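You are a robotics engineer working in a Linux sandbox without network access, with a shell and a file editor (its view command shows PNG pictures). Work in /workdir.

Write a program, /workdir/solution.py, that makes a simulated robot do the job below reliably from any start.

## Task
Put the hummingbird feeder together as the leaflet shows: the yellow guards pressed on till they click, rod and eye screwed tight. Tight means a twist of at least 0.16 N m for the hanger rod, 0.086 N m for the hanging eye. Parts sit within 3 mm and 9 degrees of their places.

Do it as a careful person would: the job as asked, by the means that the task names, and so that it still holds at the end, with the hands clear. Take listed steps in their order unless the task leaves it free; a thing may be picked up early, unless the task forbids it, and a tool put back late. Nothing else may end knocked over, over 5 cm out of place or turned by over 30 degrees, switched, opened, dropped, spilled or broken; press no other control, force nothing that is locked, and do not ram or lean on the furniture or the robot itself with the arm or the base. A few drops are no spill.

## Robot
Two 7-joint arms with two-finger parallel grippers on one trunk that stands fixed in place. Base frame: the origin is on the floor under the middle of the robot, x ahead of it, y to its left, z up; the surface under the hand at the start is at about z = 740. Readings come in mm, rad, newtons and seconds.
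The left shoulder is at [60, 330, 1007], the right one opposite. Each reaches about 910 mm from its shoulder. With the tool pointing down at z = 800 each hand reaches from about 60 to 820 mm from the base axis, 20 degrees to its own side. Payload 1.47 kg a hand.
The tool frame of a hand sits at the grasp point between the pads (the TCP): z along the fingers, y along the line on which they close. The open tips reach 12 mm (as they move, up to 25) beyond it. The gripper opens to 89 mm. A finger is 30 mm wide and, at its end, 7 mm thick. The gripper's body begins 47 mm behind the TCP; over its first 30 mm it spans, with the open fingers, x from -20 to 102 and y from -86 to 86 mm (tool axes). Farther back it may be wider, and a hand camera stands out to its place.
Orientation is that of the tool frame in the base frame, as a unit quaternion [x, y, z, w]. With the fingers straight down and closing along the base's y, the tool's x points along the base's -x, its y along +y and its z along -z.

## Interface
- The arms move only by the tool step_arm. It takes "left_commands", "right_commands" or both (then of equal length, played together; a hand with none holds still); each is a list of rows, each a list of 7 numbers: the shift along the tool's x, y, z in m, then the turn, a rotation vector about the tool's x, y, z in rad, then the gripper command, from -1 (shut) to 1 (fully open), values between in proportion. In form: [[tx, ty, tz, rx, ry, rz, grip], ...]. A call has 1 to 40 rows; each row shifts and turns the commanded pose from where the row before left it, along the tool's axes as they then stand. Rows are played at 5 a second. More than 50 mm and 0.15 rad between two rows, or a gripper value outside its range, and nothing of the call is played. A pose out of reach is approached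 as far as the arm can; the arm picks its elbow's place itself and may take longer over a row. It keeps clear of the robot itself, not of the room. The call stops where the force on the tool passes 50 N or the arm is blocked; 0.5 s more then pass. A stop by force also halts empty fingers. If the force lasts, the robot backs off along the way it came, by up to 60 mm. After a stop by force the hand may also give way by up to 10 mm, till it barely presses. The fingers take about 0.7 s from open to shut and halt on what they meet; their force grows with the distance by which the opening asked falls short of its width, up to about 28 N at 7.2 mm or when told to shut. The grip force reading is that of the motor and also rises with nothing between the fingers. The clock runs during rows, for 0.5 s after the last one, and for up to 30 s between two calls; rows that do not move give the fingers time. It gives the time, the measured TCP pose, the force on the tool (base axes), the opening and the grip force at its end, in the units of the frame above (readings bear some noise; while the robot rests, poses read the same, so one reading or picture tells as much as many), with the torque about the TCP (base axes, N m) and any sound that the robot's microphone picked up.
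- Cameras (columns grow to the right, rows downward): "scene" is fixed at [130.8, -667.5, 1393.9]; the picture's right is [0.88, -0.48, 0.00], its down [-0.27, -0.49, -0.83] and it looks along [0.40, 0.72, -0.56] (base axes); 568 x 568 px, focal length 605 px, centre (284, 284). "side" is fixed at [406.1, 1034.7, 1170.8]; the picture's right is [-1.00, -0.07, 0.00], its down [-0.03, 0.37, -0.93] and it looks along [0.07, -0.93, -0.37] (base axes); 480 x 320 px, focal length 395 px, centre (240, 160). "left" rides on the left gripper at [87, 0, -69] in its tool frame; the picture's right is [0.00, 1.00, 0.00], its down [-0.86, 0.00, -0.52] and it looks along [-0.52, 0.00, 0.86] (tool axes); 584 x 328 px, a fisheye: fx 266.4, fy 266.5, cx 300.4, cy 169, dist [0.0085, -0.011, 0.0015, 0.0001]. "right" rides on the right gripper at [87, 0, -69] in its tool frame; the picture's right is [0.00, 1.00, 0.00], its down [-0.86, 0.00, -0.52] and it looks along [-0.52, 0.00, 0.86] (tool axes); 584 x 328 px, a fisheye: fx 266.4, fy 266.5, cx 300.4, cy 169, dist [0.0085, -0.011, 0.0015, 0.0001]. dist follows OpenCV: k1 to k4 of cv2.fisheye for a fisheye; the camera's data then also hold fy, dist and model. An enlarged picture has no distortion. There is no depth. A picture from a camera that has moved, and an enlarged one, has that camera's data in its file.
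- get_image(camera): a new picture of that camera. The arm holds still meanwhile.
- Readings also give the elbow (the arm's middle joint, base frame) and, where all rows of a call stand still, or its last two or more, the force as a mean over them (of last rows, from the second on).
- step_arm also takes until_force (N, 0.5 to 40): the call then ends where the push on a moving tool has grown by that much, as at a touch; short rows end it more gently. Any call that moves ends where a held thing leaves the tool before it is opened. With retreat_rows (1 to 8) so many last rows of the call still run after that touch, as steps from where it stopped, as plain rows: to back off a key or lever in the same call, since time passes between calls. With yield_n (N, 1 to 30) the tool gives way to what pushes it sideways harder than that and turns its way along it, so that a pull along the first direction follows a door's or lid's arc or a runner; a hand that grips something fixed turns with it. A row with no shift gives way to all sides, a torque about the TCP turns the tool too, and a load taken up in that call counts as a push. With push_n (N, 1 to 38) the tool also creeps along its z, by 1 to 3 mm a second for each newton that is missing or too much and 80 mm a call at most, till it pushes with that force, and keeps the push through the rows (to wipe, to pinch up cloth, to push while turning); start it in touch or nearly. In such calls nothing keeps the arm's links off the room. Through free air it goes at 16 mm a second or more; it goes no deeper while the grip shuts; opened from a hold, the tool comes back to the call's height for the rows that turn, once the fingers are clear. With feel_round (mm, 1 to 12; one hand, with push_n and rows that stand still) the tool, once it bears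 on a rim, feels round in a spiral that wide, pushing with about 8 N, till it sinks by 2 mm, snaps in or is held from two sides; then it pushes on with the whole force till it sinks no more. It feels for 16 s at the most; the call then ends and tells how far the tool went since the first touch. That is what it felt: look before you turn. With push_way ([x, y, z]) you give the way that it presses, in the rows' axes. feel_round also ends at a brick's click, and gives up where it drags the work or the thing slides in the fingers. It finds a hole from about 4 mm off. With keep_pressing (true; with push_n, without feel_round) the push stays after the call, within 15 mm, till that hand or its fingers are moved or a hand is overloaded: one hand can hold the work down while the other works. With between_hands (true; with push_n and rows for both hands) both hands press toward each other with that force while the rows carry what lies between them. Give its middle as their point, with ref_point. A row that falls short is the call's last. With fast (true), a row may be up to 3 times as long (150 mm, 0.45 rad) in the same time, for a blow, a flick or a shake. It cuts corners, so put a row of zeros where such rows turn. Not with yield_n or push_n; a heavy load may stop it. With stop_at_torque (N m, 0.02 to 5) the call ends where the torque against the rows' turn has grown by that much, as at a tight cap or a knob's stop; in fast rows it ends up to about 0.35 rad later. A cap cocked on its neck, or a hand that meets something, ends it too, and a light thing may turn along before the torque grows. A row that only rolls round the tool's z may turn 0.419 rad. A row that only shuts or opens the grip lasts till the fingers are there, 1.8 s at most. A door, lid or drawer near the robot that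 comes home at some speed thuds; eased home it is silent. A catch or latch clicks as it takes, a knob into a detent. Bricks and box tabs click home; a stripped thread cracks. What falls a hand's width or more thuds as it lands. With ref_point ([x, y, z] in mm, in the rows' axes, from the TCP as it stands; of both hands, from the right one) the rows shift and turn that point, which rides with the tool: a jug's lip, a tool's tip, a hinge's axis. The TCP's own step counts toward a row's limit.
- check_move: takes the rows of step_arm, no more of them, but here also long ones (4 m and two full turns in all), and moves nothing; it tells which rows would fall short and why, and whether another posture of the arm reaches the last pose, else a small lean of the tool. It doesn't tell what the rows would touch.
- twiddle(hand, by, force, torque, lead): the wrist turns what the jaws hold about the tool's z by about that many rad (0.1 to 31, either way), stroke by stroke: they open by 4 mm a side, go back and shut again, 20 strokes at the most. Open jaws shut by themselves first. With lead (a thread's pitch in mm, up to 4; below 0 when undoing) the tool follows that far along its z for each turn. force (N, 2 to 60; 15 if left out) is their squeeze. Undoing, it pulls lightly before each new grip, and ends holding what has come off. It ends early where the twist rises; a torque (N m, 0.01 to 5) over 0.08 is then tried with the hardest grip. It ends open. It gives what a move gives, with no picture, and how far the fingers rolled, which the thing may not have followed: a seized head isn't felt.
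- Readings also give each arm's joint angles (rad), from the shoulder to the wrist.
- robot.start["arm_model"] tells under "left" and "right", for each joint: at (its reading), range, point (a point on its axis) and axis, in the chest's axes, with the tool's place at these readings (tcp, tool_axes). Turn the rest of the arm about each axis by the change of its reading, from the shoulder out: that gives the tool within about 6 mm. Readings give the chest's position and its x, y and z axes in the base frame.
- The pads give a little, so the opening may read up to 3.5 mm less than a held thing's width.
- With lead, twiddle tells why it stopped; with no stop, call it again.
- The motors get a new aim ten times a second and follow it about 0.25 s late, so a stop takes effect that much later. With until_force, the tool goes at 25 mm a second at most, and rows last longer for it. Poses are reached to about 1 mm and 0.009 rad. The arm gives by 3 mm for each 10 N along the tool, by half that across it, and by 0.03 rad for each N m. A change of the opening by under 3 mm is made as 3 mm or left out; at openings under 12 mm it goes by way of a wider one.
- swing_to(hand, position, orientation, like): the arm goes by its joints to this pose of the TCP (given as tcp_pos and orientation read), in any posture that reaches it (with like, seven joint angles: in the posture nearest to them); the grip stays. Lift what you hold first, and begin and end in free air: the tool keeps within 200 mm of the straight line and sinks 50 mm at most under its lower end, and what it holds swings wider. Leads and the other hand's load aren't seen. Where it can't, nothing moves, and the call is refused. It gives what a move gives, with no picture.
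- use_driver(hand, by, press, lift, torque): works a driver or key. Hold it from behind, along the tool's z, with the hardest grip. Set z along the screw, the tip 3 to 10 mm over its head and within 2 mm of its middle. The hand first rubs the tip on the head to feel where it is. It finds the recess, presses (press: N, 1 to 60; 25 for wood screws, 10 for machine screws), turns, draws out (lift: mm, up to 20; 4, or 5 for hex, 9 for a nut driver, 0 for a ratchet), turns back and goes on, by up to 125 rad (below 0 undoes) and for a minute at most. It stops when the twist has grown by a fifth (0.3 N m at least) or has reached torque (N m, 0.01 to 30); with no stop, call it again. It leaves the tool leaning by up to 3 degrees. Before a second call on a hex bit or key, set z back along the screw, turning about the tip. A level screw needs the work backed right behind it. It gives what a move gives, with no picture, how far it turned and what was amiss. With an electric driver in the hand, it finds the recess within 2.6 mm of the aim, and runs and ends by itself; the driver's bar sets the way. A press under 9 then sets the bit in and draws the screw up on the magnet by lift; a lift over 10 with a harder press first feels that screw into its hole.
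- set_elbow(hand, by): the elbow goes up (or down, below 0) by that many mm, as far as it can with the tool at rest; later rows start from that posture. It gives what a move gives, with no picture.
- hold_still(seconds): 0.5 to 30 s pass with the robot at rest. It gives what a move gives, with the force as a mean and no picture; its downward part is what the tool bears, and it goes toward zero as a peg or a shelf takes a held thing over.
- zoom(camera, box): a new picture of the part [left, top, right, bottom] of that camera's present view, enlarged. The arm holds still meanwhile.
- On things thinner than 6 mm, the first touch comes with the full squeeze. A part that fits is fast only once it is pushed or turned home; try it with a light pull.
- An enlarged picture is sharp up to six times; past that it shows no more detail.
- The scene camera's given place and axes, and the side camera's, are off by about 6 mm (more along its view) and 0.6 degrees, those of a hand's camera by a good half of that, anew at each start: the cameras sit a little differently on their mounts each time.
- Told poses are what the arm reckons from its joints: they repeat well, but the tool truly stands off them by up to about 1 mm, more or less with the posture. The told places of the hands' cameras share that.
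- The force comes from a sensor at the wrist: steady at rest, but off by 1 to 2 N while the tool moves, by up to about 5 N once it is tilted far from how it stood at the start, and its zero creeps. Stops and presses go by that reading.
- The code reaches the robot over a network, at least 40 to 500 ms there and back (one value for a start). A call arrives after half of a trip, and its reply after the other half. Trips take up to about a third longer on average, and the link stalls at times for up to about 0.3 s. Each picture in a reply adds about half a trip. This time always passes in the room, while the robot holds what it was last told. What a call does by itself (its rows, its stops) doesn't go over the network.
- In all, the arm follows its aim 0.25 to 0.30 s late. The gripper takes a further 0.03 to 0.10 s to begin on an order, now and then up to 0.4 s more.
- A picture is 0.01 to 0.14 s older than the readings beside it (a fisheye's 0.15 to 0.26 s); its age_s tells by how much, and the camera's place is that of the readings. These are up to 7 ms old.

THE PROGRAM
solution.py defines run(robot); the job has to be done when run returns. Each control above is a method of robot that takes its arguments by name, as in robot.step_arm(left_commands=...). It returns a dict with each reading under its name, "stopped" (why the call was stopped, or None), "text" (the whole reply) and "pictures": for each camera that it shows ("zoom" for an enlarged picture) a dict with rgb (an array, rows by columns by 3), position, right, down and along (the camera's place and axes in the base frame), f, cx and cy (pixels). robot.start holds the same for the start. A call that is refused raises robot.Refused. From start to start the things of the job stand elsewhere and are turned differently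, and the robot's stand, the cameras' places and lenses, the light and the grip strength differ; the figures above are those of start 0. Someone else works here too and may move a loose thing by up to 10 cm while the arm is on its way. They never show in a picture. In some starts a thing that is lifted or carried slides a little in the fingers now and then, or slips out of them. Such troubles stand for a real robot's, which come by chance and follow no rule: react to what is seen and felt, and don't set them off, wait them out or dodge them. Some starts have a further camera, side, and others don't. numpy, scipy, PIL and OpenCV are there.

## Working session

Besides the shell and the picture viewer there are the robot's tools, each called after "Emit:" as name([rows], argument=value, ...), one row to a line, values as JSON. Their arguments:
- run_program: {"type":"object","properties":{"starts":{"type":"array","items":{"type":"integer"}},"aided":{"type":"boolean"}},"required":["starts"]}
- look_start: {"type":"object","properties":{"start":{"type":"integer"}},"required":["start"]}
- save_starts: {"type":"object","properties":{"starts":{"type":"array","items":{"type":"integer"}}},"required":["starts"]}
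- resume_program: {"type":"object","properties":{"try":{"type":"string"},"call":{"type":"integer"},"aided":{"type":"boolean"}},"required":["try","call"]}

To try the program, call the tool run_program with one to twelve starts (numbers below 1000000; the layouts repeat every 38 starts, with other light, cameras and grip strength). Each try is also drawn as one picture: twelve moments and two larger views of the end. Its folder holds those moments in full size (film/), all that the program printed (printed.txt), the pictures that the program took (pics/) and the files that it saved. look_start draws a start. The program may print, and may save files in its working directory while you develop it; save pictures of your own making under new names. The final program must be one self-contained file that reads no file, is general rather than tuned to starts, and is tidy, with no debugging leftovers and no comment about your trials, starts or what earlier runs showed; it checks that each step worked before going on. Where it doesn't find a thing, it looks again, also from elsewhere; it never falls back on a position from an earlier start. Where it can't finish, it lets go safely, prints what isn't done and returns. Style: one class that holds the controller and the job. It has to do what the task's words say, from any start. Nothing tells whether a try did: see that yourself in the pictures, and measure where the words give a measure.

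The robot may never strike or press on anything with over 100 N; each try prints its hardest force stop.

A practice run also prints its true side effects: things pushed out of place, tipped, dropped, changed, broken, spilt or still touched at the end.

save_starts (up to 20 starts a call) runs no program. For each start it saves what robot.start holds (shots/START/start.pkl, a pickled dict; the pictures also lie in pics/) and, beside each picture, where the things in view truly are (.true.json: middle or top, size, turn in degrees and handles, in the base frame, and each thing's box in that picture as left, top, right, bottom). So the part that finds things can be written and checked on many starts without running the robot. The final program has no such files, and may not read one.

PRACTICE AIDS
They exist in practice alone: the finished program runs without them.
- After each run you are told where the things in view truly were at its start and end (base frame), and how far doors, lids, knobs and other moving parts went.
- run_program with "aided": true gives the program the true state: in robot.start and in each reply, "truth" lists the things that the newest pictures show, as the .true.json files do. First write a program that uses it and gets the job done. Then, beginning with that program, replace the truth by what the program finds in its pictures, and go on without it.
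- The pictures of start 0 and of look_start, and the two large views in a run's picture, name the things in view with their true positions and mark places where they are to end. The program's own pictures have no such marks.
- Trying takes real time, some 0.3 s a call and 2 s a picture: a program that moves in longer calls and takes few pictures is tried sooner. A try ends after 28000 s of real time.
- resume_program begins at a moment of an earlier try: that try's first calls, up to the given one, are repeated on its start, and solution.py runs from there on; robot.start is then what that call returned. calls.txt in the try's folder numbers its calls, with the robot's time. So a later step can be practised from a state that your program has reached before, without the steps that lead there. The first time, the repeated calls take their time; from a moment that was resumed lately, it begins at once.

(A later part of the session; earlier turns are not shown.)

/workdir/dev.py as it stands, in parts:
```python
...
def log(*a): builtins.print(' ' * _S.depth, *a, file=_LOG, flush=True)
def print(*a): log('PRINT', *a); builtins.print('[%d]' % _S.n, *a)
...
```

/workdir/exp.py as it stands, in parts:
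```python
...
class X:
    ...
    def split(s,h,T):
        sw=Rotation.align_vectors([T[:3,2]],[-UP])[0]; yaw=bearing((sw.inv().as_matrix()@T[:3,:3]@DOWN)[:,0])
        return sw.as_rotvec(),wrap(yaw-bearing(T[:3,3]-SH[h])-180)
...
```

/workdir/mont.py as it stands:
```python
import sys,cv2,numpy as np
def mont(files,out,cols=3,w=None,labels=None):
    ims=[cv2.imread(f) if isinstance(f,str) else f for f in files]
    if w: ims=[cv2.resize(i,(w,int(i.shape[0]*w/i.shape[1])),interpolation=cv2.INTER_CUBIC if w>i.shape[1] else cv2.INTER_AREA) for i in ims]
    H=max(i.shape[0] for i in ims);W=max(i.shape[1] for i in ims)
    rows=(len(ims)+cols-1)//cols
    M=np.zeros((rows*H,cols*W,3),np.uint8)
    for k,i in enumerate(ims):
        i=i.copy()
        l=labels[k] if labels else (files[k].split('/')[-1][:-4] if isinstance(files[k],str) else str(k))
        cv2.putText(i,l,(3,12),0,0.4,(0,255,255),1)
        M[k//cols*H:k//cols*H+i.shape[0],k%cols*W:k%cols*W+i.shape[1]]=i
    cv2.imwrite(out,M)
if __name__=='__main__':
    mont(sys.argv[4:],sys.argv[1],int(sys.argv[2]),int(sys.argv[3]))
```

Emit:
run_program(starts=[0,1,5,6,9,12,20,23,25,32,34,36], aided=true)

```text
start 0: the program ran to its end; ended at 1331 s after 882 calls; force stops 0; side effects: none; picture: runs/020_start0/film.png
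truly, at the start (base frame, mm): feeder basin middle [615.0, 76.0, 780.0], turned 96.0 degrees; feeder cover middle [636.0, 305.0, 758.0], turned 159.0 degrees; port flower middle [520.0, -67.0, 751.0], turned -20.0 degrees; feeder perch middle [467.0, 519.0, 753.0], turned 20.0 degrees; port flower middle [647.0, -190.0, 751.0], turned -33.0 degrees; feeder perch middle [460.0, 151.0, 753.0], turned -132.0 degrees; port flower middle [745.0, 6.0, 751.0], turned -46.0 degrees; feeder perch middle [460.0, 349.0, 753.0], turned -88.0 degrees; port flower middle [667.0, -330.0, 751.0], turned -156.0 degrees; feeder perch middle [598.0, 468.0, 753.0], turned 142.0 degrees; ant moat middle [455.0, -222.0, 758.0], turned -100.0 degrees; bee guard middle [783.0, 145.0, 753.0], turned 19.0 degrees; bee guard middle [435.0, 10.0, 753.0], turned -48.0 degrees; bee guard middle [654.0, -71.0, 753.0], turned 92.0 degrees; bee guard middle [767.0, -188.0, 753.0], turned 157.0 degrees; hanger rod middle [530.0, -210.0, 810.0], turned 0.0 degrees
truly, at the end (base frame, mm): feeder basin middle [584.0, 3.0, 780.0], turned 10.0 degrees; feeder cover middle [584.0, 3.0, 794.0], turned 52.0 degrees; port flower middle [555.0, -34.0, 791.0], turned -128.0 degrees; feeder perch middle [528.0, -69.0, 794.0], turned -132.0 degrees; port flower middle [621.0, -26.0, 791.0], turned -68.0 degrees; feeder perch middle [639.0, 75.0, 794.0], turned 56.0 degrees; port flower middle [613.0, 40.0, 791.0], turned -128.0 degrees; feeder perch middle [655.0, -54.0, 794.0], turned -44.0 degrees; port flower middle [547.0, 32.0, 791.0], turned 173.0 degrees; feeder perch middle [512.0, 59.0, 794.0], turned 141.0 degrees; ant moat middle [584.0, 3.0, 909.0], turned -76.0 degrees; bee guard middle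 [613.0, 40.0, 804.0], turned -93.0 degrees; bee guard middle [621.0, -26.0, 804.0], turned -86.0 degrees; bee guard middle [547.0, 32.0, 804.0], turned 91.0 degrees; bee guard middle [555.0, -34.0, 804.0], turned -60.0 degrees; hanger rod middle [584.0, 3.0, 867.0], turned 69.0 degrees
[767] Setback: the rod did not get tight.
abort

start 1: the program ran to its end; ended at 1519 s after 966 calls; force stops 0; side effects: none; picture: runs/020_start1/film.png
truly, at the start (base frame, mm): feeder basin middle [652.0, 23.0, 780.0], turned -91.0 degrees; feeder cover middle [668.0, 253.0, 758.0], turned -35.0 degrees; port flower middle [803.0, -192.0, 751.0], turned -142.0 degrees; feeder perch middle [453.0, 429.0, 753.0], turned -158.0 degrees; port flower middle [411.0, -192.0, 751.0], turned 118.0 degrees; feeder perch middle [473.0, 310.0, 753.0], turned -143.0 degrees; port flower middle [625.0, -113.0, 751.0], turned 12.0 degrees; feeder perch middle [560.0, 426.0, 753.0], turned 97.0 degrees; port flower middle [642.0, -316.0, 751.0], turned 154.0 degrees; feeder perch middle [478.0, -39.0, 753.0], turned -156.0 degrees; ant moat middle [453.0, 46.0, 758.0], turned -161.0 degrees; bee guard middle [467.0, -254.0, 753.0], turned 57.0 degrees; bee guard middle [530.0, -308.0, 753.0], turned -156.0 degrees; bee guard middle [569.0, -265.0, 753.0], turned -50.0 degrees; bee guard middle [682.0, -431.0, 748.0], turned 170.0 degrees; hanger rod middle [524.0, -266.0, 810.0], turned -1.0 degrees
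truly, at the end (base frame, mm): feeder basin middle [518.0, 125.0, 780.0], turned 177.0 degrees; feeder cover middle [518.0, 124.0, 794.0], turned -137.0 degrees; port flower middle [484.0, 92.0, 791.0], turned 40.0 degrees; feeder perch middle [579.0, 56.0, 794.0], turned -57.0 degrees; port flower middle [550.0, 90.0, 791.0], turned 49.0 degrees; feeder perch middle [458.0, 192.0, 794.0], turned 123.0 degrees; port flower middle [553.0, 156.0, 791.0], turned -9.0 degrees; feeder perch middle [450.0, 64.0, 794.0], turned -147.0 degrees; port flower middle [486.0, 159.0, 791.0], turned 44.0 degrees; feeder perch middle [586.0, 185.0, 794.0], turned 33.0 degrees; ant moat middle [518.0, 124.0, 909.0], turned -159.0 degrees; bee guard middle [486.0, 158.0, 804.0], turned -141.0 degrees; bee guard middle [551.0, 90.0, 804.0], turned -127.0 degrees; bee guard middle [484.0, 92.0, 804.0], turned 171.0 degrees; bee guard middle [553.0, 156.0, 804.0], turned -28.0 degrees; hanger rod middle [518.0, 125.0, 866.0], turned 27.0 degrees
[245] Setback: the flower slipped out of the fingers.
[518] Setback: the perch slipped out of the fingers.
[688] Setback: the fingers met something on the way to the rod.
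[929] The feeder is put together.
crack test: step 15 twist 0.34 False

start 5: the program ran to its end; ended at 1422 s after 935 calls; force stops 0; side effects: none; picture: runs/020_start5/film.png
truly, at the start (base frame, mm): feeder basin middle [737.0, -135.0, 780.0], turned 178.0 degrees; feeder cover middle [691.0, 115.0, 758.0], turned -12.0 degrees; port flower middle [427.0, -156.0, 751.0], turned -52.0 degrees; feeder perch middle [541.0, 293.0, 753.0], turned 141.0 degrees; port flower middle [427.0, -233.0, 751.0], turned 36.0 degrees; feeder perch middle [469.0, 291.0, 753.0], turned -147.0 degrees; port flower middle [506.0, -212.0, 751.0], turned -69.0 degrees; feeder perch middle [600.0, -59.0, 753.0], turned -134.0 degrees; port flower middle [601.0, -524.0, 751.0], turned 11.0 degrees; feeder perch middle [564.0, -281.0, 753.0], turned 168.0 degrees; ant moat middle [790.0, -497.0, 758.0], turned -171.0 degrees; bee guard middle [411.0, -21.0, 753.0], turned 20.0 degrees; bee guard middle [705.0, -569.0, 748.0], turned 178.0 degrees; bee guard middle [584.0, -396.0, 753.0], turned 166.0 degrees; bee guard middle [649.0, -476.0, 753.0], turned -18.0 degrees; hanger rod middle [530.0, -410.0, 810.0], turned 0.0 degrees
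truly, at the end (base frame, mm): feeder basin middle [512.0, 76.0, 780.0], turned -173.0 degrees; feeder cover middle [512.0, 77.0, 794.0], turned -106.0 degrees; port flower middle [526.0, 121.0, 791.0], turned -40.0 degrees; feeder perch middle [599.0, 49.0, 794.0], turned -27.0 degrees; port flower middle [557.0, 63.0, 791.0], turned 12.0 degrees; feeder perch middle [540.0, 163.0, 794.0], turned 63.0 degrees; port flower middle [499.0, 32.0, 791.0], turned -175.0 degrees; feeder perch middle [484.0, -10.0, 794.0], turned -117.0 degrees; port flower middle [467.0, 90.0, 791.0], turned 19.0 degrees; feeder perch middle [425.0, 104.0, 794.0], turned 153.0 degrees; ant moat middle [512.0, 76.0, 909.0], turned -155.0 degrees; bee guard middle [525.0, 122.0, 804.0], turned -116.0 degrees; bee guard middle [557.0, 63.0, 804.0], turned -81.0 degrees; bee guard middle [467.0, 90.0, 804.0], turned 119.0 degrees; bee guard middle [499.0, 31.0, 804.0], turned -95.0 degrees; hanger rod middle [512.0, 76.0, 866.0], turned -172.0 degrees
[54] Setback: the flower is not where it was.
[492] Setback: the right hand fell short of its goal.
[857] Setback: the feeder is not where it was.
[895] The feeder is put together.
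crack test: step 15 twist 0.35 False

start 6: the program ran to its end; ended at 1536 s after 962 calls; force stops 0; side effects: none; picture: runs/020_start6/film.png
truly, at the start (base frame, mm): feeder basin middle [605.0, 80.0, 780.0], turned -90.0 degrees; feeder cover middle [628.0, 382.0, 758.0], turned 154.0 degrees; port flower middle [725.0, -133.0, 751.0], turned -55.0 degrees; feeder perch middle [443.0, 159.0, 753.0], turned 44.0 degrees; port flower middle [624.0, -230.0, 751.0], turned 167.0 degrees; feeder perch middle [424.0, 346.0, 753.0], turned -1.0 degrees; port flower middle [503.0, -261.0, 751.0], turned -116.0 degrees; feeder perch middle [362.0, 196.0, 753.0], turned 62.0 degrees; port flower middle [542.0, -70.0, 751.0], turned -36.0 degrees; feeder perch middle [443.0, 524.0, 753.0], turned 28.0 degrees; ant moat middle [413.0, 80.0, 758.0], turned -174.0 degrees; bee guard middle [399.0, -183.0, 753.0], turned 168.0 degrees; bee guard middle [739.0, -22.0, 753.0], turned -115.0 degrees; bee guard middle [361.0, -37.0, 753.0], turned 53.0 degrees; bee guard middle [388.0, 27.0, 753.0], turned 85.0 degrees; hanger rod middle [480.0, -210.0, 810.0], turned 0.0 degrees
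truly, at the end (base frame, mm): feeder basin middle [571.0, 33.0, 780.0], turned -173.0 degrees; feeder cover middle [571.0, 33.0, 794.0], turned 53.0 degrees; port flower middle [600.0, 70.0, 791.0], turned 112.0 degrees; feeder perch middle [644.0, -23.0, 794.0], turned -40.0 degrees; port flower middle [543.0, -5.0, 791.0], turned 43.0 degrees; feeder perch middle [500.0, 90.0, 794.0], turned 132.0 degrees; port flower middle [534.0, 62.0, 791.0], turned -69.0 degrees; feeder perch middle [628.0, 104.0, 794.0], turned 42.0 degrees; port flower middle [609.0, 4.0, 791.0], turned -118.0 degrees; feeder perch middle [514.0, -38.0, 794.0], turned -138.0 degrees; ant moat middle [570.0, 33.0, 909.0], turned 165.0 degrees; bee guard middle [609.0, 5.0, 804.0], turned 101.0 degrees; bee guard middle [534.0, 61.0, 804.0], turned 134.0 degrees; bee guard middle [543.0, -4.0, 804.0], turned -104.0 degrees; bee guard middle [600.0, 71.0, 804.0], turned 78.0 degrees; hanger rod middle [571.0, 33.0, 866.0], turned 6.0 degrees
[691] Setback: the moat does not go over its peg.
[923] The feeder is put together.
crack test: step 15 twist 0.36 False

start 9: the program ran to its end; ended at 1696 s after 980 calls; force stops 1, the hardest at 62 N; side effects: none; picture: runs/020_start9/film.png
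truly, at the start (base frame, mm): feeder basin middle [568.0, -110.0, 780.0], turned 91.0 degrees; feeder cover middle [597.0, 175.0, 758.0], turned -146.0 degrees; port flower middle [581.0, -325.0, 751.0], turned -16.0 degrees; feeder perch middle [361.0, 382.0, 750.0], turned 9.0 degrees; port flower middle [341.0, -302.0, 751.0], turned 53.0 degrees; feeder perch middle [320.0, -15.0, 753.0], turned 178.0 degrees; port flower middle [415.0, -216.0, 751.0], turned -74.0 degrees; feeder perch middle [413.0, -93.0, 753.0], turned -36.0 degrees; port flower middle [402.0, -445.0, 751.0], turned -125.0 degrees; feeder perch middle [318.0, 187.0, 753.0], turned -157.0 degrees; ant moat middle [681.0, -318.0, 758.0], turned -67.0 degrees; bee guard middle [685.0, -115.0, 753.0], turned 7.0 degrees; bee guard middle [396.0, -318.0, 753.0], turned -62.0 degrees; bee guard middle [532.0, -427.0, 753.0], turned 150.0 degrees; bee guard middle [569.0, -272.0, 753.0], turned -155.0 degrees; hanger rod middle [430.0, -360.0, 810.0], turned 0.0 degrees
truly, at the end (base frame, mm): feeder basin middle [541.0, -3.0, 780.0], turned 95.0 degrees; feeder cover middle [541.0, -3.0, 794.0], turned -134.0 degrees; port flower middle [574.0, -35.0, 791.0], turned 16.0 degrees; feeder perch middle [605.0, 62.0, 794.0], turned 42.0 degrees; port flower middle [573.0, 31.0, 791.0], turned 76.0 degrees; feeder perch middle [478.0, -68.0, 794.0], turned -134.0 degrees; port flower middle [507.0, 30.0, 791.0], turned -104.0 degrees; feeder perch middle [606.0, -67.0, 794.0], turned -46.0 degrees; port flower middle [508.0, -36.0, 791.0], turned -44.0 degrees; feeder perch middle [475.0, 61.0, 794.0], turned 136.0 degrees; ant moat middle [541.0, -3.0, 909.0], turned 29.0 degrees; bee guard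 middle [508.0, -37.0, 804.0], turned -36.0 degrees; bee guard middle [574.0, 31.0, 804.0], turned 15.0 degrees; bee guard middle [507.0, 30.0, 804.0], turned 135.0 degrees; bee guard middle [575.0, -35.0, 804.0], turned 161.0 degrees; hanger rod middle [541.0, -3.0, 866.0], turned 25.0 degrees
[44] Setback: stopped in row 7 (right hand): the force on the tool passed its limit at 62 N (the readings are from after the stop); the commanded pose is now the measured one.
[512] Setback: the fingers did not close on the rod.
[942] The feeder is put together.
crack test: step 14 twist 0.39 False

start 12: the program ran to its end; ended at 1580 s after 972 calls; force stops 0; side effects: none; picture: runs/020_start12/film.png
truly, at the start (base frame, mm): feeder basin middle [597.0, -32.0, 780.0], turned -90.0 degrees; feeder cover middle [540.0, 228.0, 758.0], turned -3.0 degrees; port flower middle [722.0, 9.0, 751.0], turned -97.0 degrees; feeder perch middle [386.0, 326.0, 753.0], turned 50.0 degrees; port flower middle [520.0, -169.0, 751.0], turned -77.0 degrees; feeder perch middle [437.0, -73.0, 753.0], turned -29.0 degrees; port flower middle [719.0, -222.0, 751.0], turned -104.0 degrees; feeder perch middle [355.0, -11.0, 753.0], turned 24.0 degrees; port flower middle [541.0, -392.0, 751.0], turned -97.0 degrees; feeder perch middle [472.0, -2.0, 753.0], turned 114.0 degrees; ant moat middle [408.0, -209.0, 758.0], turned -112.0 degrees; bee guard middle [667.0, -301.0, 753.0], turned -158.0 degrees; bee guard middle [735.0, -402.0, 753.0], turned -125.0 degrees; bee guard middle [675.0, -150.0, 753.0], turned -72.0 degrees; bee guard middle [414.0, -294.0, 753.0], turned -160.0 degrees; hanger rod middle [472.0, -322.0, 810.0], turned 0.0 degrees
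truly, at the end (base frame, mm): feeder basin middle [570.0, 21.0, 780.0], turned 134.0 degrees; feeder cover middle [571.0, 21.0, 794.0], turned 176.0 degrees; port flower middle [617.0, 18.0, 791.0], turned 111.0 degrees; feeder perch middle [661.0, 13.0, 794.0], turned -14.0 degrees; port flower middle [567.0, -25.0, 791.0], turned 172.0 degrees; feeder perch middle [579.0, 112.0, 794.0], turned 76.0 degrees; port flower middle [524.0, 25.0, 791.0], turned 174.0 degrees; feeder perch middle [562.0, -69.0, 794.0], turned -104.0 degrees; port flower middle [573.0, 68.0, 791.0], turned 165.0 degrees; feeder perch middle [480.0, 30.0, 794.0], turned 166.0 degrees; ant moat middle [569.0, 21.0, 909.0], turned -123.0 degrees; bee guard middle [618.0, 18.0, 804.0], turned -11.0 degrees; bee guard middle [568.0, -26.0, 804.0], turned -128.0 degrees; bee guard middle [574.0, 68.0, 804.0], turned 165.0 degrees; bee guard middle [524.0, 24.0, 804.0], turned -72.0 degrees; hanger rod middle [570.0, 21.0, 866.0], turned -54.0 degrees
[177] Setback: the fingers did not close on the flower.
[723] Setback: the eye slipped out of the fingers.
[746] Setback: the eye slipped out of the fingers.
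[747] Setback: stopped in row 3 (right hand): the held thing left the tool; the commanded pose is now the measured one.
[931] The feeder is put together.
crack test: step 14 twist 0.41 False

start 20: the program ran to its end; ended at 1253 s after 799 calls; force stops 0; side effects: none; picture: runs/020_start20/film.png
truly, at the start (base frame, mm): feeder basin middle [550.0, -11.0, 780.0], turned -180.0 degrees; feeder cover middle [660.0, 222.0, 758.0], turned 102.0 degrees; port flower middle [641.0, -513.0, 750.0], turned 158.0 degrees; feeder perch middle [474.0, 368.0, 753.0], turned 87.0 degrees; port flower middle [716.0, -95.0, 751.0], turned -132.0 degrees; feeder perch middle [410.0, 187.0, 753.0], turned -46.0 degrees; port flower middle [723.0, -196.0, 751.0], turned -7.0 degrees; feeder perch middle [422.0, -193.0, 753.0], turned 37.0 degrees; port flower middle [637.0, -394.0, 751.0], turned 49.0 degrees; feeder perch middle [395.0, -25.0, 753.0], turned -52.0 degrees; ant moat middle [426.0, -329.0, 758.0], turned -10.0 degrees; bee guard middle [359.0, -232.0, 753.0], turned -131.0 degrees; bee guard middle [518.0, -250.0, 753.0], turned 65.0 degrees; bee guard middle [537.0, -174.0, 753.0], turned -178.0 degrees; bee guard middle [574.0, -456.0, 753.0], turned -153.0 degrees; hanger rod middle [480.0, -360.0, 810.0], turned 0.0 degrees
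truly, at the end (base frame, mm): feeder basin middle [541.0, 25.0, 780.0], turned 177.0 degrees; feeder cover middle [541.0, 24.0, 794.0], turned 45.0 degrees; port flower middle [641.0, -513.0, 750.0], turned 158.0 degrees; feeder perch middle [474.0, 368.0, 753.0], turned 87.0 degrees; port flower middle [574.0, 57.0, 791.0], turned -165.0 degrees; feeder perch middle [410.0, 187.0, 753.0], turned -46.0 degrees; port flower middle [574.0, -10.0, 791.0], turned -105.0 degrees; feeder perch middle [422.0, -193.0, 753.0], turned 37.0 degrees; port flower middle [508.0, -10.0, 791.0], turned 74.0 degrees; feeder perch middle [395.0, -25.0, 753.0], turned -52.0 degrees; ant moat middle [426.0, -329.0, 758.0], turned -10.0 degrees; bee guard middle [359.0, -232.0, 753.0], turned -131.0 degrees; bee guard middle [518.0, -250.0, 753.0], turned 65.0 degrees; bee guard middle [537.0, -174.0, 753.0], turned -178.0 degrees; bee guard middle [574.0, -456.0, 753.0], turned -153.0 degrees; hanger rod middle [480.0, -360.0, 810.0], turned 0.0 degrees
[301] Setback: no loose flower is to be seen.
[403] Setback: no loose flower is to be seen.
[505] Setback: no loose flower is to be seen.
[598] Setback: no loose flower is to be seen.
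[698] Setback: no loose flower is to be seen.
[797] Setback: no loose flower is to be seen.
[797] Not done: flower 4, guard 1, guard 2, guard 3, guard 4, perch 1, perch 2, perch 3, perch 4, the rod, the moat, the eye, the last check.

start 23: the program ran to its end; ended at 1822 s after 1029 calls; force stops 0; side effects: none; picture: runs/020_start23/film.png
truly, at the start (base frame, mm): feeder basin middle [705.0, 30.0, 780.0], turned -90.0 degrees; feeder cover middle [735.0, 342.0, 758.0], turned -7.0 degrees; port flower middle [853.0, -291.0, 751.0], turned -109.0 degrees; feeder perch middle [547.0, 479.0, 752.0], turned 10.0 degrees; port flower middle [760.0, -419.0, 749.0], turned 95.0 degrees; feeder perch middle [637.0, 175.0, 753.0], turned -106.0 degrees; port flower middle [667.0, -347.0, 751.0], turned 100.0 degrees; feeder perch middle [476.0, 98.0, 753.0], turned 4.0 degrees; port flower middle [844.0, 6.0, 751.0], turned 108.0 degrees; feeder perch middle [467.0, 37.0, 753.0], turned 88.0 degrees; ant moat middle [639.0, -262.0, 758.0], turned -72.0 degrees; bee guard middle [577.0, -367.0, 753.0], turned -118.0 degrees; bee guard middle [748.0, -355.0, 753.0], turned 177.0 degrees; bee guard middle [550.0, 20.0, 753.0], turned 94.0 degrees; bee guard middle [535.0, -77.0, 753.0], turned -175.0 degrees; hanger rod middle [580.0, -260.0, 810.0], turned 0.0 degrees
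truly, at the end (base frame, mm): feeder basin middle [544.0, 69.0, 780.0], turned -161.0 degrees; feeder cover middle [544.0, 69.0, 794.0], turned -101.0 degrees; port flower middle [536.0, 23.0, 791.0], turned -160.0 degrees; feeder perch middle [454.0, 86.0, 794.0], turned 168.0 degrees; port flower middle [591.0, 60.0, 791.0], turned 78.0 degrees; feeder perch middle [561.0, 158.0, 794.0], turned 78.0 degrees; port flower middle [498.0, 77.0, 791.0], turned 80.0 degrees; feeder perch middle [527.0, -20.0, 794.0], turned -104.0 degrees; port flower middle [553.0, 115.0, 791.0], turned 19.0 degrees; feeder perch middle [634.0, 52.0, 794.0], turned -11.0 degrees; ant moat middle [544.0, 68.0, 909.0], turned -58.0 degrees; bee guard middle [553.0, 115.0, 804.0], turned 172.0 degrees; bee guard middle [591.0, 60.0, 804.0], turned 167.0 degrees; bee guard middle [536.0, 23.0, 804.0], turned -17.0 degrees; bee guard middle [498.0, 78.0, 804.0], turned 85.0 degrees; hanger rod middle [544.0, 69.0, 866.0], turned -44.0 degrees
[238] Setback: the fingers met something on the way to the flower.
[737] Setback: the right hand fell short of its goal.
[988] The feeder is put together.
crack test: step 15 twist 0.33 False

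start 25: the program ran to its end; ended at 1536 s after 977 calls; force stops 0; side effects: none; picture: runs/020_start25/film.png
truly, at the start (base frame, mm): feeder basin middle [547.0, -63.0, 780.0], turned -90.0 degrees; feeder cover middle [567.0, 199.0, 758.0], turned 123.0 degrees; port flower middle [563.0, -427.0, 751.0], turned -122.0 degrees; feeder perch middle [345.0, 314.0, 753.0], turned -4.0 degrees; port flower middle [672.0, -106.0, 751.0], turned -115.0 degrees; feeder perch middle [399.0, -119.0, 753.0], turned -104.0 degrees; port flower middle [694.0, -329.0, 751.0], turned -7.0 degrees; feeder perch middle [417.0, 385.0, 751.0], turned -13.0 degrees; port flower middle [659.0, -402.0, 751.0], turned 135.0 degrees; feeder perch middle [306.0, 245.0, 753.0], turned -46.0 degrees; ant moat middle [342.0, -34.0, 758.0], turned -133.0 degrees; bee guard middle [511.0, -322.0, 753.0], turned -121.0 degrees; bee guard middle [427.0, -275.0, 753.0], turned -44.0 degrees; bee guard middle [669.0, -57.0, 753.0], turned 161.0 degrees; bee guard middle [481.0, -284.0, 753.0], turned -141.0 degrees; hanger rod middle [423.0, -353.0, 810.0], turned 0.0 degrees
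truly, at the end (base frame, mm): feeder basin middle [532.0, 2.0, 780.0], turned 34.0 degrees; feeder cover middle [532.0, 3.0, 794.0], turned -105.0 degrees; port flower middle [577.0, -10.0, 791.0], turned 72.0 degrees; feeder perch middle [445.0, 29.0, 794.0], turned 154.0 degrees; port flower middle [519.0, -42.0, 791.0], turned -107.0 degrees; feeder perch middle [619.0, -23.0, 794.0], turned -26.0 degrees; port flower middle [487.0, 15.0, 791.0], turned 5.0 degrees; feeder perch middle [506.0, -84.0, 794.0], turned -116.0 degrees; port flower middle [545.0, 48.0, 791.0], turned -53.0 degrees; feeder perch middle [558.0, 90.0, 794.0], turned 64.0 degrees; ant moat middle [531.0, 3.0, 909.0], turned -25.0 degrees; bee guard middle [520.0, -43.0, 804.0], turned -46.0 degrees; bee guard middle [544.0, 48.0, 804.0], turned 1.0 degrees; bee guard middle [577.0, -9.0, 804.0], turned 176.0 degrees; bee guard middle [487.0, 15.0, 804.0], turned 54.0 degrees; hanger rod middle [532.0, 2.0, 866.0], turned 32.0 degrees
[311] Setback: the guard slipped out of the fingers.
[937] The feeder is put together.
crack test: step 15 twist 0.30 False

start 32: the program ran to its end; ended at 1619 s after 1098 calls; force stops 0; side effects: none; picture: runs/020_start32/film.png
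truly, at the start (base frame, mm): feeder basin middle [735.0, 47.0, 780.0], turned -177.0 degrees; feeder cover middle [709.0, 308.0, 758.0], turned 6.0 degrees; port flower middle [587.0, -163.0, 751.0], turned -67.0 degrees; feeder perch middle [504.0, 472.0, 753.0], turned -26.0 degrees; port flower middle [851.0, -322.0, 751.0], turned -64.0 degrees; feeder perch middle [510.0, 320.0, 753.0], turned -151.0 degrees; port flower middle [544.0, -25.0, 751.0], turned -87.0 degrees; feeder perch middle [539.0, 148.0, 753.0], turned 177.0 degrees; port flower middle [636.0, -377.0, 751.0], turned -148.0 degrees; feeder perch middle [462.0, 211.0, 753.0], turned 91.0 degrees; ant moat middle [721.0, -394.0, 758.0], turned 156.0 degrees; bee guard middle [549.0, 73.0, 753.0], turned -156.0 degrees; bee guard middle [648.0, -230.0, 753.0], turned -16.0 degrees; bee guard middle [456.0, -47.0, 753.0], turned -179.0 degrees; bee guard middle [720.0, -301.0, 753.0], turned -99.0 degrees; hanger rod middle [572.0, -251.0, 810.0], turned 0.0 degrees
truly, at the end (base frame, mm): feeder basin middle [567.0, 9.0, 780.0], turned -51.0 degrees; feeder cover middle [567.0, 8.0, 794.0], turned 139.0 degrees; port flower middle [602.0, -23.0, 791.0], turned 125.0 degrees; feeder perch middle [500.0, 70.0, 794.0], turned 128.0 degrees; port flower middle [532.0, 39.0, 791.0], turned 130.0 degrees; feeder perch middle [629.0, 75.0, 794.0], turned 38.0 degrees; port flower middle [536.0, -27.0, 791.0], turned 126.0 degrees; feeder perch middle [634.0, -54.0, 794.0], turned -52.0 degrees; port flower middle [598.0, 43.0, 791.0], turned 63.0 degrees; feeder perch middle [505.0, -59.0, 794.0], turned -142.0 degrees; ant moat middle [567.0, 8.0, 909.0], turned 96.0 degrees; bee guard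 middle [603.0, -23.0, 804.0], turned 11.0 degrees; bee guard middle [598.0, 43.0, 804.0], turned -177.0 degrees; bee guard middle [536.0, -27.0, 804.0], turned -96.0 degrees; bee guard middle [532.0, 39.0, 804.0], turned 69.0 degrees; hanger rod middle [567.0, 9.0, 866.0], turned -57.0 degrees
[300] Setback: the guard sits badly in the fingers.
[329] Setback: the fingers did not close on the guard.
[851] Setback: the eye does not go over its peg.
[1057] The feeder is put together.
crack test: step 15 twist 0.32 False

start 34: the program ran to its end; ended at 1686 s after 1077 calls; force stops 0; side effects: none; picture: runs/020_start34/film.png
truly, at the start (base frame, mm): feeder basin middle [648.0, -98.0, 780.0], turned -90.0 degrees; feeder cover middle [673.0, 216.0, 758.0], turned -84.0 degrees; port flower middle [416.0, -306.0, 751.0], turned 87.0 degrees; feeder perch middle [467.0, 357.0, 752.0], turned 55.0 degrees; port flower middle [750.0, -491.0, 751.0], turned -133.0 degrees; feeder perch middle [514.0, 94.0, 753.0], turned 114.0 degrees; port flower middle [787.0, -257.0, 751.0], turned -143.0 degrees; feeder perch middle [447.0, -223.0, 753.0], turned -54.0 degrees; port flower middle [580.0, -258.0, 751.0], turned 12.0 degrees; feeder perch middle [784.0, -57.0, 753.0], turned 95.0 degrees; ant moat middle [487.0, -307.0, 758.0], turned -104.0 degrees; bee guard middle [490.0, 39.0, 753.0], turned -4.0 degrees; bee guard middle [726.0, -274.0, 753.0], turned -107.0 degrees; bee guard middle [635.0, -466.0, 753.0], turned 61.0 degrees; bee guard middle [519.0, -224.0, 753.0], turned 82.0 degrees; hanger rod middle [522.0, -388.0, 810.0], turned 0.0 degrees
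truly, at the end (base frame, mm): feeder basin middle [516.0, -66.0, 780.0], turned 156.0 degrees; feeder cover middle [515.0, -65.0, 794.0], turned 88.0 degrees; port flower middle [513.0, -112.0, 791.0], turned -4.0 degrees; feeder perch middle [519.0, 26.0, 794.0], turned 87.0 degrees; port flower middle [517.0, -18.0, 791.0], turned -179.0 degrees; feeder perch middle [606.0, -69.0, 794.0], turned -3.0 degrees; port flower middle [562.0, -67.0, 791.0], turned -65.0 degrees; feeder perch middle [424.0, -61.0, 794.0], turned 177.0 degrees; port flower middle [468.0, -63.0, 791.0], turned -123.0 degrees; feeder perch middle [511.0, -156.0, 794.0], turned -95.0 degrees; ant moat middle [516.0, -66.0, 909.0], turned -71.0 degrees; bee guard middle [517.0, -18.0, 804.0], turned 175.0 degrees; bee guard middle [468.0, -63.0, 804.0], turned 72.0 degrees; bee guard middle [562.0, -67.0, 804.0], turned -90.0 degrees; bee guard middle [513.0, -112.0, 804.0], turned 20.0 degrees; hanger rod middle [516.0, -66.0, 867.0], turned 16.0 degrees
[56] Setback: the moat is not where it was.
[567] Setback: the perch does not go over its peg.
[889] Setback: the fingers did not close on the eye.
[925] Setback: the fingers did not close on the eye.
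[962] Setback: the fingers did not close on the eye.
[999] Setback: the fingers did not close on the eye.
[1038] Setback: the fingers did not close on the eye.
[1073] Setback: the fingers did not close on the eye.
[1073] Not done: the eye, the last check.

start 36: the program ran to its end; ended at 1533 s after 1050 calls; force stops 0; side effects: none; picture: runs/020_start36/film.png
truly, at the start (base frame, mm): feeder basin middle [645.0, 27.0, 780.0], turned -90.0 degrees; feeder cover middle [682.0, 322.0, 758.0], turned 71.0 degrees; port flower middle [610.0, -202.0, 751.0], turned 47.0 degrees; feeder perch middle [488.0, 476.0, 752.0], turned 146.0 degrees; port flower middle [799.0, -48.0, 751.0], turned 62.0 degrees; feeder perch middle [411.0, 370.0, 753.0], turned 84.0 degrees; port flower middle [408.0, -160.0, 751.0], turned 50.0 degrees; feeder perch middle [480.0, 384.0, 753.0], turned 86.0 degrees; port flower middle [663.0, -340.0, 751.0], turned 170.0 degrees; feeder perch middle [443.0, 63.0, 753.0], turned 54.0 degrees; ant moat middle [515.0, -22.0, 758.0], turned -135.0 degrees; bee guard middle [488.0, 129.0, 753.0], turned 34.0 degrees; bee guard middle [601.0, -350.0, 753.0], turned 167.0 degrees; bee guard middle [794.0, -337.0, 753.0], turned 31.0 degrees; bee guard middle [571.0, -99.0, 753.0], turned -93.0 degrees; hanger rod middle [519.0, -262.0, 810.0], turned 0.0 degrees
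truly, at the end (base frame, mm): feeder basin middle [554.0, 1.0, 780.0], turned -141.0 degrees; feeder cover middle [554.0, 2.0, 794.0], turned -2.0 degrees; port flower middle [552.0, -46.0, 791.0], turned -30.0 degrees; feeder perch middle [463.0, 7.0, 794.0], turned 168.0 degrees; port flower middle [556.0, 48.0, 791.0], turned -147.0 degrees; feeder perch middle [645.0, -4.0, 794.0], turned -12.0 degrees; port flower middle [601.0, -1.0, 791.0], turned 25.0 degrees; feeder perch middle [548.0, -89.0, 794.0], turned -103.0 degrees; port flower middle [507.0, 4.0, 791.0], turned -153.0 degrees; feeder perch middle [560.0, 92.0, 794.0], turned 78.0 degrees; ant moat middle [555.0, 2.0, 909.0], turned 153.0 degrees; bee guard middle [556.0, 49.0, 804.0], turned 2.0 degrees; bee guard middle [601.0, 0.0, 804.0], turned 165.0 degrees; bee guard middle [552.0, -45.0, 804.0], turned 104.0 degrees; bee guard middle [507.0, 3.0, 804.0], turned 114.0 degrees; hanger rod middle [554.0, 1.0, 866.0], turned 72.0 degrees
[193] Setback: the fingers did not close on the flower.
[289] Setback: the flower slipped out of the fingers.
[369] Setback: the guard sits badly in the fingers.
[1010] The feeder is put together.
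crack test: step 15 twist 0.30 False
```

```bash
cd /workdir; for s in 0 1 5 6 9 12 23 25 32 34 36; do echo -n "$s: "; grep "==== \(step \(21\|22\|23\|24\) \|end\)" runs/020_start$s/log.txt | awk '{printf "%s ", $NF}'; echo; done; for s in 1 5 12 25; do echo "== $s"; grep -v "^ *[0-9]* [LR] t" runs/020_start$s/log.txt | sed -n '/step 24/,/crack test/p' | grep "fit" | cut -c1-190; done
```

```text
0: 1872 6418 6500 6504 
1: 1841 3758 3833 5165 5761 
5: 1460 3003 3179 4623 5323 
6: 1784 3253 3771 5389 6039 
9: 1685 3272 3364 4866 5616 
12: 1786 3245 3412 4902 5610 
23: 2205 3717 3863 5247 5899 
25: 2104 3343 3438 4927 5549 
32: 1705 3261 3381 5505 6123 
34: 2404 4565 4658 5479 
36: 1778 2989 3318 5066 5669 
== 1
   913 fit feeder [518.85 124.91   0.  ] d [2.36 0.44 0.  ] yaw -22.9 (-19.7) lean 0.0 share 0.43 basin [518.0, 125.0] y-158.0 t0 z[ 0. 68.] | moat [518.0, 125.0] y-130.0 t0 z[151. 175.] | r
  916 fit feeder [518.4  123.54   0.  ] d [-0.45 -1.36 -0.  ] yaw -22.2 (+0.8) lean 0.0 share 0.43 cover [518.0, 124.0] y-111.0 t0 z[36. 60.] | basin [518.0, 125.0] y-158.0 t0 z[ 0. 68.] | m
  917 fit perch [548.19 196.9   39.7 ] d [0.37 1.11 0.  ] yaw 67.0 (-0.8) lean 0.0 share 0.80 perch [552.0, 209.0] y67.0 t0 z[40. 55.]
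  921 fit feeder [519.41 122.31   0.  ] d [ 1.01 -1.23 -0.  ] yaw -21.3 (+0.9) lean 0.0 share 0.51 cover [518.0, 124.0] y-111.0 t0 z[36. 60.] | basin [518.0, 125.0] y-158.0 t0 z[ 0. 68.] | m
  922 fit perch [446.69 150.56  39.7 ] d [-0.04 -0.05  0.  ] yaw 158.6 (-0.1) lean 0.0 share 0.89 perch [434.0, 157.0] y159.0 t0 z[40. 55.] | flower [475.0, 141.0] y69.0 t0 z[40. 50.] | guar
  925 fit feeder [520.04 124.94   0.  ] d [0.63 2.63 0.  ] yaw -21.6 (-0.3) lean 0.0 share 0.49 basin [518.0, 125.0] y-158.0 t0 z[ 0. 68.] | moat [518.0, 125.0] y-130.0 t0 z[151. 175.] | rod
  926 fit perch [491.35  50.86  39.7 ] d [-0.03 -1.54  0.  ] yaw -111.9 (-0.4) lean 0.0 share 0.75 perch [485.0, 39.0] y-112.0 t0 z[40. 55.]
  928 fit feeder [518.74 124.58   0.  ] d [-1.3  -0.37  0.  ] yaw -21.2 (+0.3) lean 0.0 share 0.52 basin [518.0, 125.0] y-158.0 t0 z[ 0. 68.] | moat [518.0, 125.0] y-130.0 t0 z[151. 175.] | 
  929 fit perch [592.18  95.56  39.7 ] d [ 0.73 -0.79  0.  ] yaw -22.9 (-1.7) lean 0.0 share 0.78 perch [603.0, 91.0] y-23.0 t0 z[40. 55.]
== 5
   857 fit feeder [510.82  77.57   0.  ] d [1.16 3.72 0.  ] yaw 18.3 (-20.3) lean 0.0 share 0.34 basin [510.0, 77.0] y-140.0 t0 z[ 0. 68.] | cover [510.0, 77.0] y-74.0 t0 z[36. 60.] | moat [
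   862 fit feeder [510.72  77.86   0.  ] d [1.06 4.01 0.  ] yaw 17.6 (-21.0) lean 0.0 share 0.47 basin [510.0, 77.0] y-140.0 t0 z[ 0. 68.] | cover [510.0, 77.0] y-74.0 t0 z[36. 60.] | moat [
   872 fit feeder [510.74  77.55   0.  ] d [ 0.02 -0.32  0.  ] yaw 16.9 (-0.7) lean 0.0 share 0.52 basin [510.0, 77.0] y-140.0 t0 z[ 0. 68.] | cover [510.0, 77.0] y-74.0 t0 z[36. 60.] | moat
  875 fit feeder [510.14  77.61   0.  ] d [-0.6   0.06 -0.  ] yaw 16.2 (-0.8) lean 0.0 share 0.49 basin [510.0, 77.0] y-140.0 t0 z[ 0. 68.] | cover [510.0, 77.0] y-74.0 t0 z[36. 60.] | moat 
  876 fit perch [435.62  55.28  39.7 ] d [ 0.4  -0.62  0.  ] yaw -161.3 (+2.6) lean 0.0 share 0.80 perch [423.0, 51.0] y-161.0 t0 z[40. 55.]
  878 fit feeder [510.06  78.14   0.  ] d [-0.08  0.53  0.  ] yaw 16.4 (+0.3) lean 0.0 share 0.51 basin [510.0, 77.0] y-140.0 t0 z[ 0. 68.] | cover [510.0, 77.0] y-74.0 t0 z[36. 60.] | moat 
  879 fit perch [532.68   2.93  39.7 ] d [ 0.58 -0.39  0.  ] yaw -73.1 (+0.5) lean 0.0 share 0.76 perch [537.0, -10.0] y-73.0 t0 z[40. 55.]
  881 fit feeder [510.33  77.4    0.  ] d [ 0.28 -0.74  0.  ] yaw 16.4 (+0.0) lean 0.0 share 0.60 basin [510.0, 77.0] y-140.0 t0 z[ 0. 68.] | cover [510.0, 77.0] y-74.0 t0 z[36. 60.] | moat 
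  882 fit perch [488.45 152.59  39.7 ] d [0.16 0.37 0.  ] yaw 110.8 (+4.4) lean 0.0 share 0.76 perch [484.0, 164.0] y110.0 t0 z[40. 55.]
  884 fit feeder [510.11  77.78   0.  ] d [-0.23  0.38 -0.  ] yaw 16.4 (+0.0) lean 0.0 share 0.54 basin [510.0, 77.0] y-140.0 t0 z[ 0. 68.] | cover [510.0, 77.0] y-74.0 t0 z[36. 60.] | moat 
  885 fit perch [585.16 100.11  39.7 ] d [0.23 0.29 0.  ] yaw 27.6 (+11.2) lean 0.0 share 0.77 perch [597.0, 105.0] y27.0 t0 z[40. 55.]
  887 fit perch [585.12 100.06  39.7 ] d [0.19 0.23 0.  ] yaw 27.4 (+11.0) lean 0.0 share 0.74 perch [597.0, 105.0] y27.0 t0 z[40. 55.]
  894 fit feeder [510.22  77.96   0.  ] d [ 0.12  0.18 -0.  ] yaw 16.5 (+0.1) lean 0.0 share 0.56 basin [510.0, 77.0] y-140.0 t0 z[ 0. 68.] | cover [510.0, 77.0] y-73.0 t0 z[36. 60.] | moat 
  895 fit perch [585.04 100.42  39.7 ] d [ 0.03  0.3  -0.  ] yaw 16.0 (-0.5) lean 0.0 share 0.82 perch [598.0, 103.0] y16.0 t0 z[40. 55.]
== 12
   893 fit feeder [570.52  21.32  -0.  ] d [ 1.67 -2.15 -0.  ] yaw 10.1 (-11.9) lean 0.0 share 0.39 basin [571.0, 22.0] y148.0 t0 z[ 0. 68.] | cover [571.0, 22.0] y-170.0 t0 z[36. 60.] | rod
  897 fit feeder [569.47  24.03  -0.  ] d [-1.05  2.7  -0.  ] yaw 10.8 (+0.7) lean 0.0 share 0.50 moat [570.0, 22.0] y-101.0 t0 z[151. 175.] | basin [571.0, 22.0] y148.0 t0 z[ 0. 68.] | cove
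  898 fit perch [583.84 -53.07  39.7 ] d [-0.22 -0.47  0.  ] yaw -79.7 (-0.5) lean 0.0 share 0.82 perch [587.0, -67.0] y-80.0 t0 z[40. 55.] | guard [580.0, -24.0] y-114.0 t0 z[50. 65.] | flo
  904 fit feeder [571.52  21.18  -0.  ] d [ 2.05 -2.85 -0.  ] yaw 10.0 (-0.8) lean 0.0 share 0.47 basin [571.0, 22.0] y148.0 t0 z[ 0. 68.] | cover [571.0, 22.0] y-170.0 t0 z[36. 60.] | rod [
  905 fit perch [494.43   7.26  39.7 ] d [-0.27 -0.38  0.  ] yaw -172.2 (-2.2) lean 0.0 share 0.87 perch [482.0, 6.0] y-172.0 t0 z[40. 55.]
  907 fit feeder [570.8   21.52  -0.  ] d [-0.72  0.34 -0.  ] yaw 10.0 (+0.0) lean 0.0 share 0.52 basin [571.0, 22.0] y148.0 t0 z[ 0. 68.] | cover [571.0, 22.0] y-170.0 t0 z[36. 60.] | rod [
  908 fit perch [647.55  35.53  39.7 ] d [-0.06  0.42  0.  ] yaw 15.2 (+5.2) lean 0.0 share 0.61 perch [661.0, 40.0] y15.0 t0 z[40. 55.] | guard [618.0, 31.0] y3.0 t0 z[50. 65.]
  910 fit perch [647.58  35.5   39.7 ] d [-0.03  0.39  0.  ] yaw 15.4 (+5.3) lean 0.0 share 0.64 perch [661.0, 40.0] y15.0 t0 z[40. 55.] | guard [618.0, 31.0] y3.0 t0 z[50. 65.]
  917 fit feeder [570.53  21.5   -0.  ] d [-0.26 -0.02 -0.  ] yaw 10.5 (+0.4) lean 0.0 share 0.46 basin [571.0, 22.0] y149.0 t0 z[ 0. 68.] | cover [571.0, 22.0] y-169.0 t0 z[36. 60.] | rod [
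  918 fit perch [647.53  36.13  39.7 ] d [0.29 0.45 0.  ] yaw 10.4 (-0.0) lean 0.0 share 0.82 perch [661.0, 39.0] y11.0 t0 z[40. 55.]
  920 fit feeder [570.25  21.21  -0.  ] d [-0.29 -0.29  0.  ] yaw 10.5 (+0.0) lean 0.0 share 0.51 moat [570.0, 22.0] y-101.0 t0 z[151. 175.] | basin [571.0, 22.0] y149.0 t0 z[ 0. 68.] | cove
  921 fit perch [556.14  98.61  39.7 ] d [0.11 0.71 0.  ] yaw 107.8 (+7.2) lean 0.0 share 0.78 perch [552.0, 112.0] y108.0 t0 z[40. 55.]
  923 fit perch [555.89  98.53  39.7 ] d [-0.14  0.63  0.  ] yaw 107.5 (+7.0) lean 0.0 share 0.78 perch [552.0, 112.0] y108.0 t0 z[40. 55.]
  930 fit feeder [570.    21.19  -0.  ] d [-0.25 -0.02 -0.  ] yaw 10.7 (+0.2) lean 0.0 share 0.51 basin [570.0, 22.0] y149.0 t0 z[ 0. 68.] | moat [570.0, 22.0] y-100.0 t0 z[151. 175.] | rod 
  931 fit perch [555.12  97.77  39.7 ] d [-0.45 -0.07  0.  ] yaw 100.5 (-0.1) lean 0.0 share 0.70 perch [553.0, 111.0] y101.0 t0 z[40. 55.]
== 25
   920 fit feeder [530.65   3.72  -0.  ] d [ 0.47 -0.2  -0.  ] yaw 19.4 (-20.9) lean 0.0 share 0.47 cover [531.0, 4.0] y-71.0 t0 z[36. 60.] | basin [531.0, 3.0] y68.0 t0 z[ 0. 68.] | moat [5
  923 fit feeder [531.01   2.23  -0.  ] d [ 0.36 -1.49  0.  ] yaw 18.4 (-1.0) lean 0.0 share 0.45 basin [531.0, 3.0] y68.0 t0 z[ 0. 68.] | moat [531.0, 3.0] y15.0 t0 z[151. 175.] | rod [531.
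  924 fit perch [457.19 -22.6   39.7 ] d [ 0.19 -0.22  0.  ] yaw -161.1 (+0.6) lean 0.0 share 0.83 perch [446.0, -26.0] y-161.0 t0 z[40. 55.]
  928 fit feeder [530.31   3.53  -0.  ] d [-0.7  1.3 -0. ] yaw 18.7 (+0.3) lean 0.0 share 0.56 cover [531.0, 4.0] y-71.0 t0 z[36. 60.] | basin [531.0, 3.0] y68.0 t0 z[ 0. 68.] | moat [531.0,
  929 fit perch [603.48  29.61  39.7 ] d [-0.73  1.14  0.  ] yaw 19.5 (+0.8) lean 0.0 share 0.79 perch [617.0, 34.0] y20.0 t0 z[40. 55.] | guard [576.0, 19.0] y-149.0 t0 z[50. 65.]
  931 fit feeder [530.18   3.    -0.  ] d [-0.12 -0.53 -0.  ] yaw 18.7 (+0.1) lean 0.0 share 0.53 basin [531.0, 3.0] y68.0 t0 z[ 0. 68.] | moat [531.0, 3.0] y15.0 t0 z[151. 175.] | rod [531.
  932 fit perch [505.15  76.69  39.7 ] d [-0.01 -0.19  0.  ] yaw 108.0 (-0.8) lean 0.0 share 0.84 perch [502.0, 90.0] y108.0 t0 z[40. 55.]
  936 fit feeder [529.76   3.94  -0.  ] d [-0.43  0.94 -0.  ] yaw 19.2 (+0.5) lean 0.0 share 0.54 cover [531.0, 4.0] y-71.0 t0 z[36. 60.] | basin [531.0, 3.0] y68.0 t0 z[ 0. 68.] | moat [531
  937 fit perch [555.09 -70.2   39.7 ] d [-0.36 -0.49  0.  ] yaw -68.9 (+1.9) lean 0.0 share 0.82 perch [561.0, -82.0] y-69.0 t0 z[40. 55.]
```

```bash
cd /workdir && cat > rel.py <<'E'
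# true state of mounted parts relative to the cover, at the last picture before each given step
import sys,glob,json,os,re,numpy as np
def pics(run):
    d='/workdir/runs/'+run
    calls=[int(l.split()[0]) for l in open(d+'/calls.txt') if l.split()[-1] in('zoom','get_image')]
    files=sorted((f for f in glob.glob(d+'/pics/*.true.json') if not os.path.basename(f).startswith('000')),key=lambda f:int(os.path.basename(f).split('_')[0]))
    return dict(zip(calls[::-1],files[::-1]))
def steps(run): return {int(m[1]):int(m[2]) for m in re.finditer(r'==== step (\d+) .* call (\d+)',open('/workdir/runs/%s/log.txt'%run).read())}
w=lambda a,p:(a+p/2)%p-p/2
def rel(T):
    c=[t for t in T if 'cover' in t['name']]
    if not c: return None
    c=c[0]; o={}
    for t in T:
        d=np.array(t['centre'][:2])-c['centre'][:2]; k=t['name'].split()[1]
        if np.hypot(*d)<100 and k in('flower','perch') and t['centre'][2]>780:
            q=int(round((np.degrees(np.arctan2(d[1],d[0]))-c['yaw'])/90))%4
            o[k[0]+str(q)]=w(t['yaw']-c['yaw'],60) if k=='flower' else w(t['yaw']-c['yaw'],90)
    return o
if __name__=='__main__':
    for run in sys.argv[1:]:
        P=pics(run); S=steps(run); L=open('/workdir/runs/%s/log.txt'%run).read()
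        m=re.search(r'crack test\n.*?(\d+) [LR] t',L,re.S); S[25]=int(m[1]) if m else 9999
        out=[]; cur={}
        for st in (13,17,21,22,24,25):
            if st not in S: continue
            for n in sorted(P):
                if n<=S[st]+(3 if st==24 else 0):
                    J=json.load(open(P[n])); J=J if isinstance(J,list) else J.get('things',J)
                    cur.update(rel(J) or {})
            out.append('%d:'%st+','.join('%.0f'%cur[k] for k in sorted(cur) if k[0]=='f')+'/'+','.join('%.0f'%cur[k] for k in sorted(cur) if k[0]=='p'))
        print(run[4:],'  '.join(out))
E
python3 rel.py $(ls runs | grep ^020); python3 mont.py v/a.png 3 520 runs/020_start5/f0857_feeder.jpg runs/020_start1/f0913_feeder.jpg runs/020_start1/f0916_feeder.jpg runs/020_start1/f0921_feeder.jpg runs/020_start12/f0897_feeder.jpg runs/020_start12/f0904_feeder.jpg
```

```text
start0 13:/  17:/  21:/  22:/  25:/
start1 13:/  17:/  21:/  22:/  24:/  25:/
start12 13:/  17:/  21:/  22:/  24:/  25:/
start20 25:/
start23 13:/  17:/  21:/  22:/  24:/  25:/
start25 13:/  17:/  21:/  22:/  24:/  25:/
start32 13:/  17:/  21:/  22:/  24:/  25:/
start34 13:/  17:/  21:/  22:/  25:/
start36 13:/  17:/  21:/  22:/  24:/  25:/
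start5 13:/  17:/  21:/  22:/  24:/  25:/
start6 13:/  17:/  21:/  22:/  24:/  25:/
start9 13:/  17:/  21:/  22:/  24:/  25:/
```

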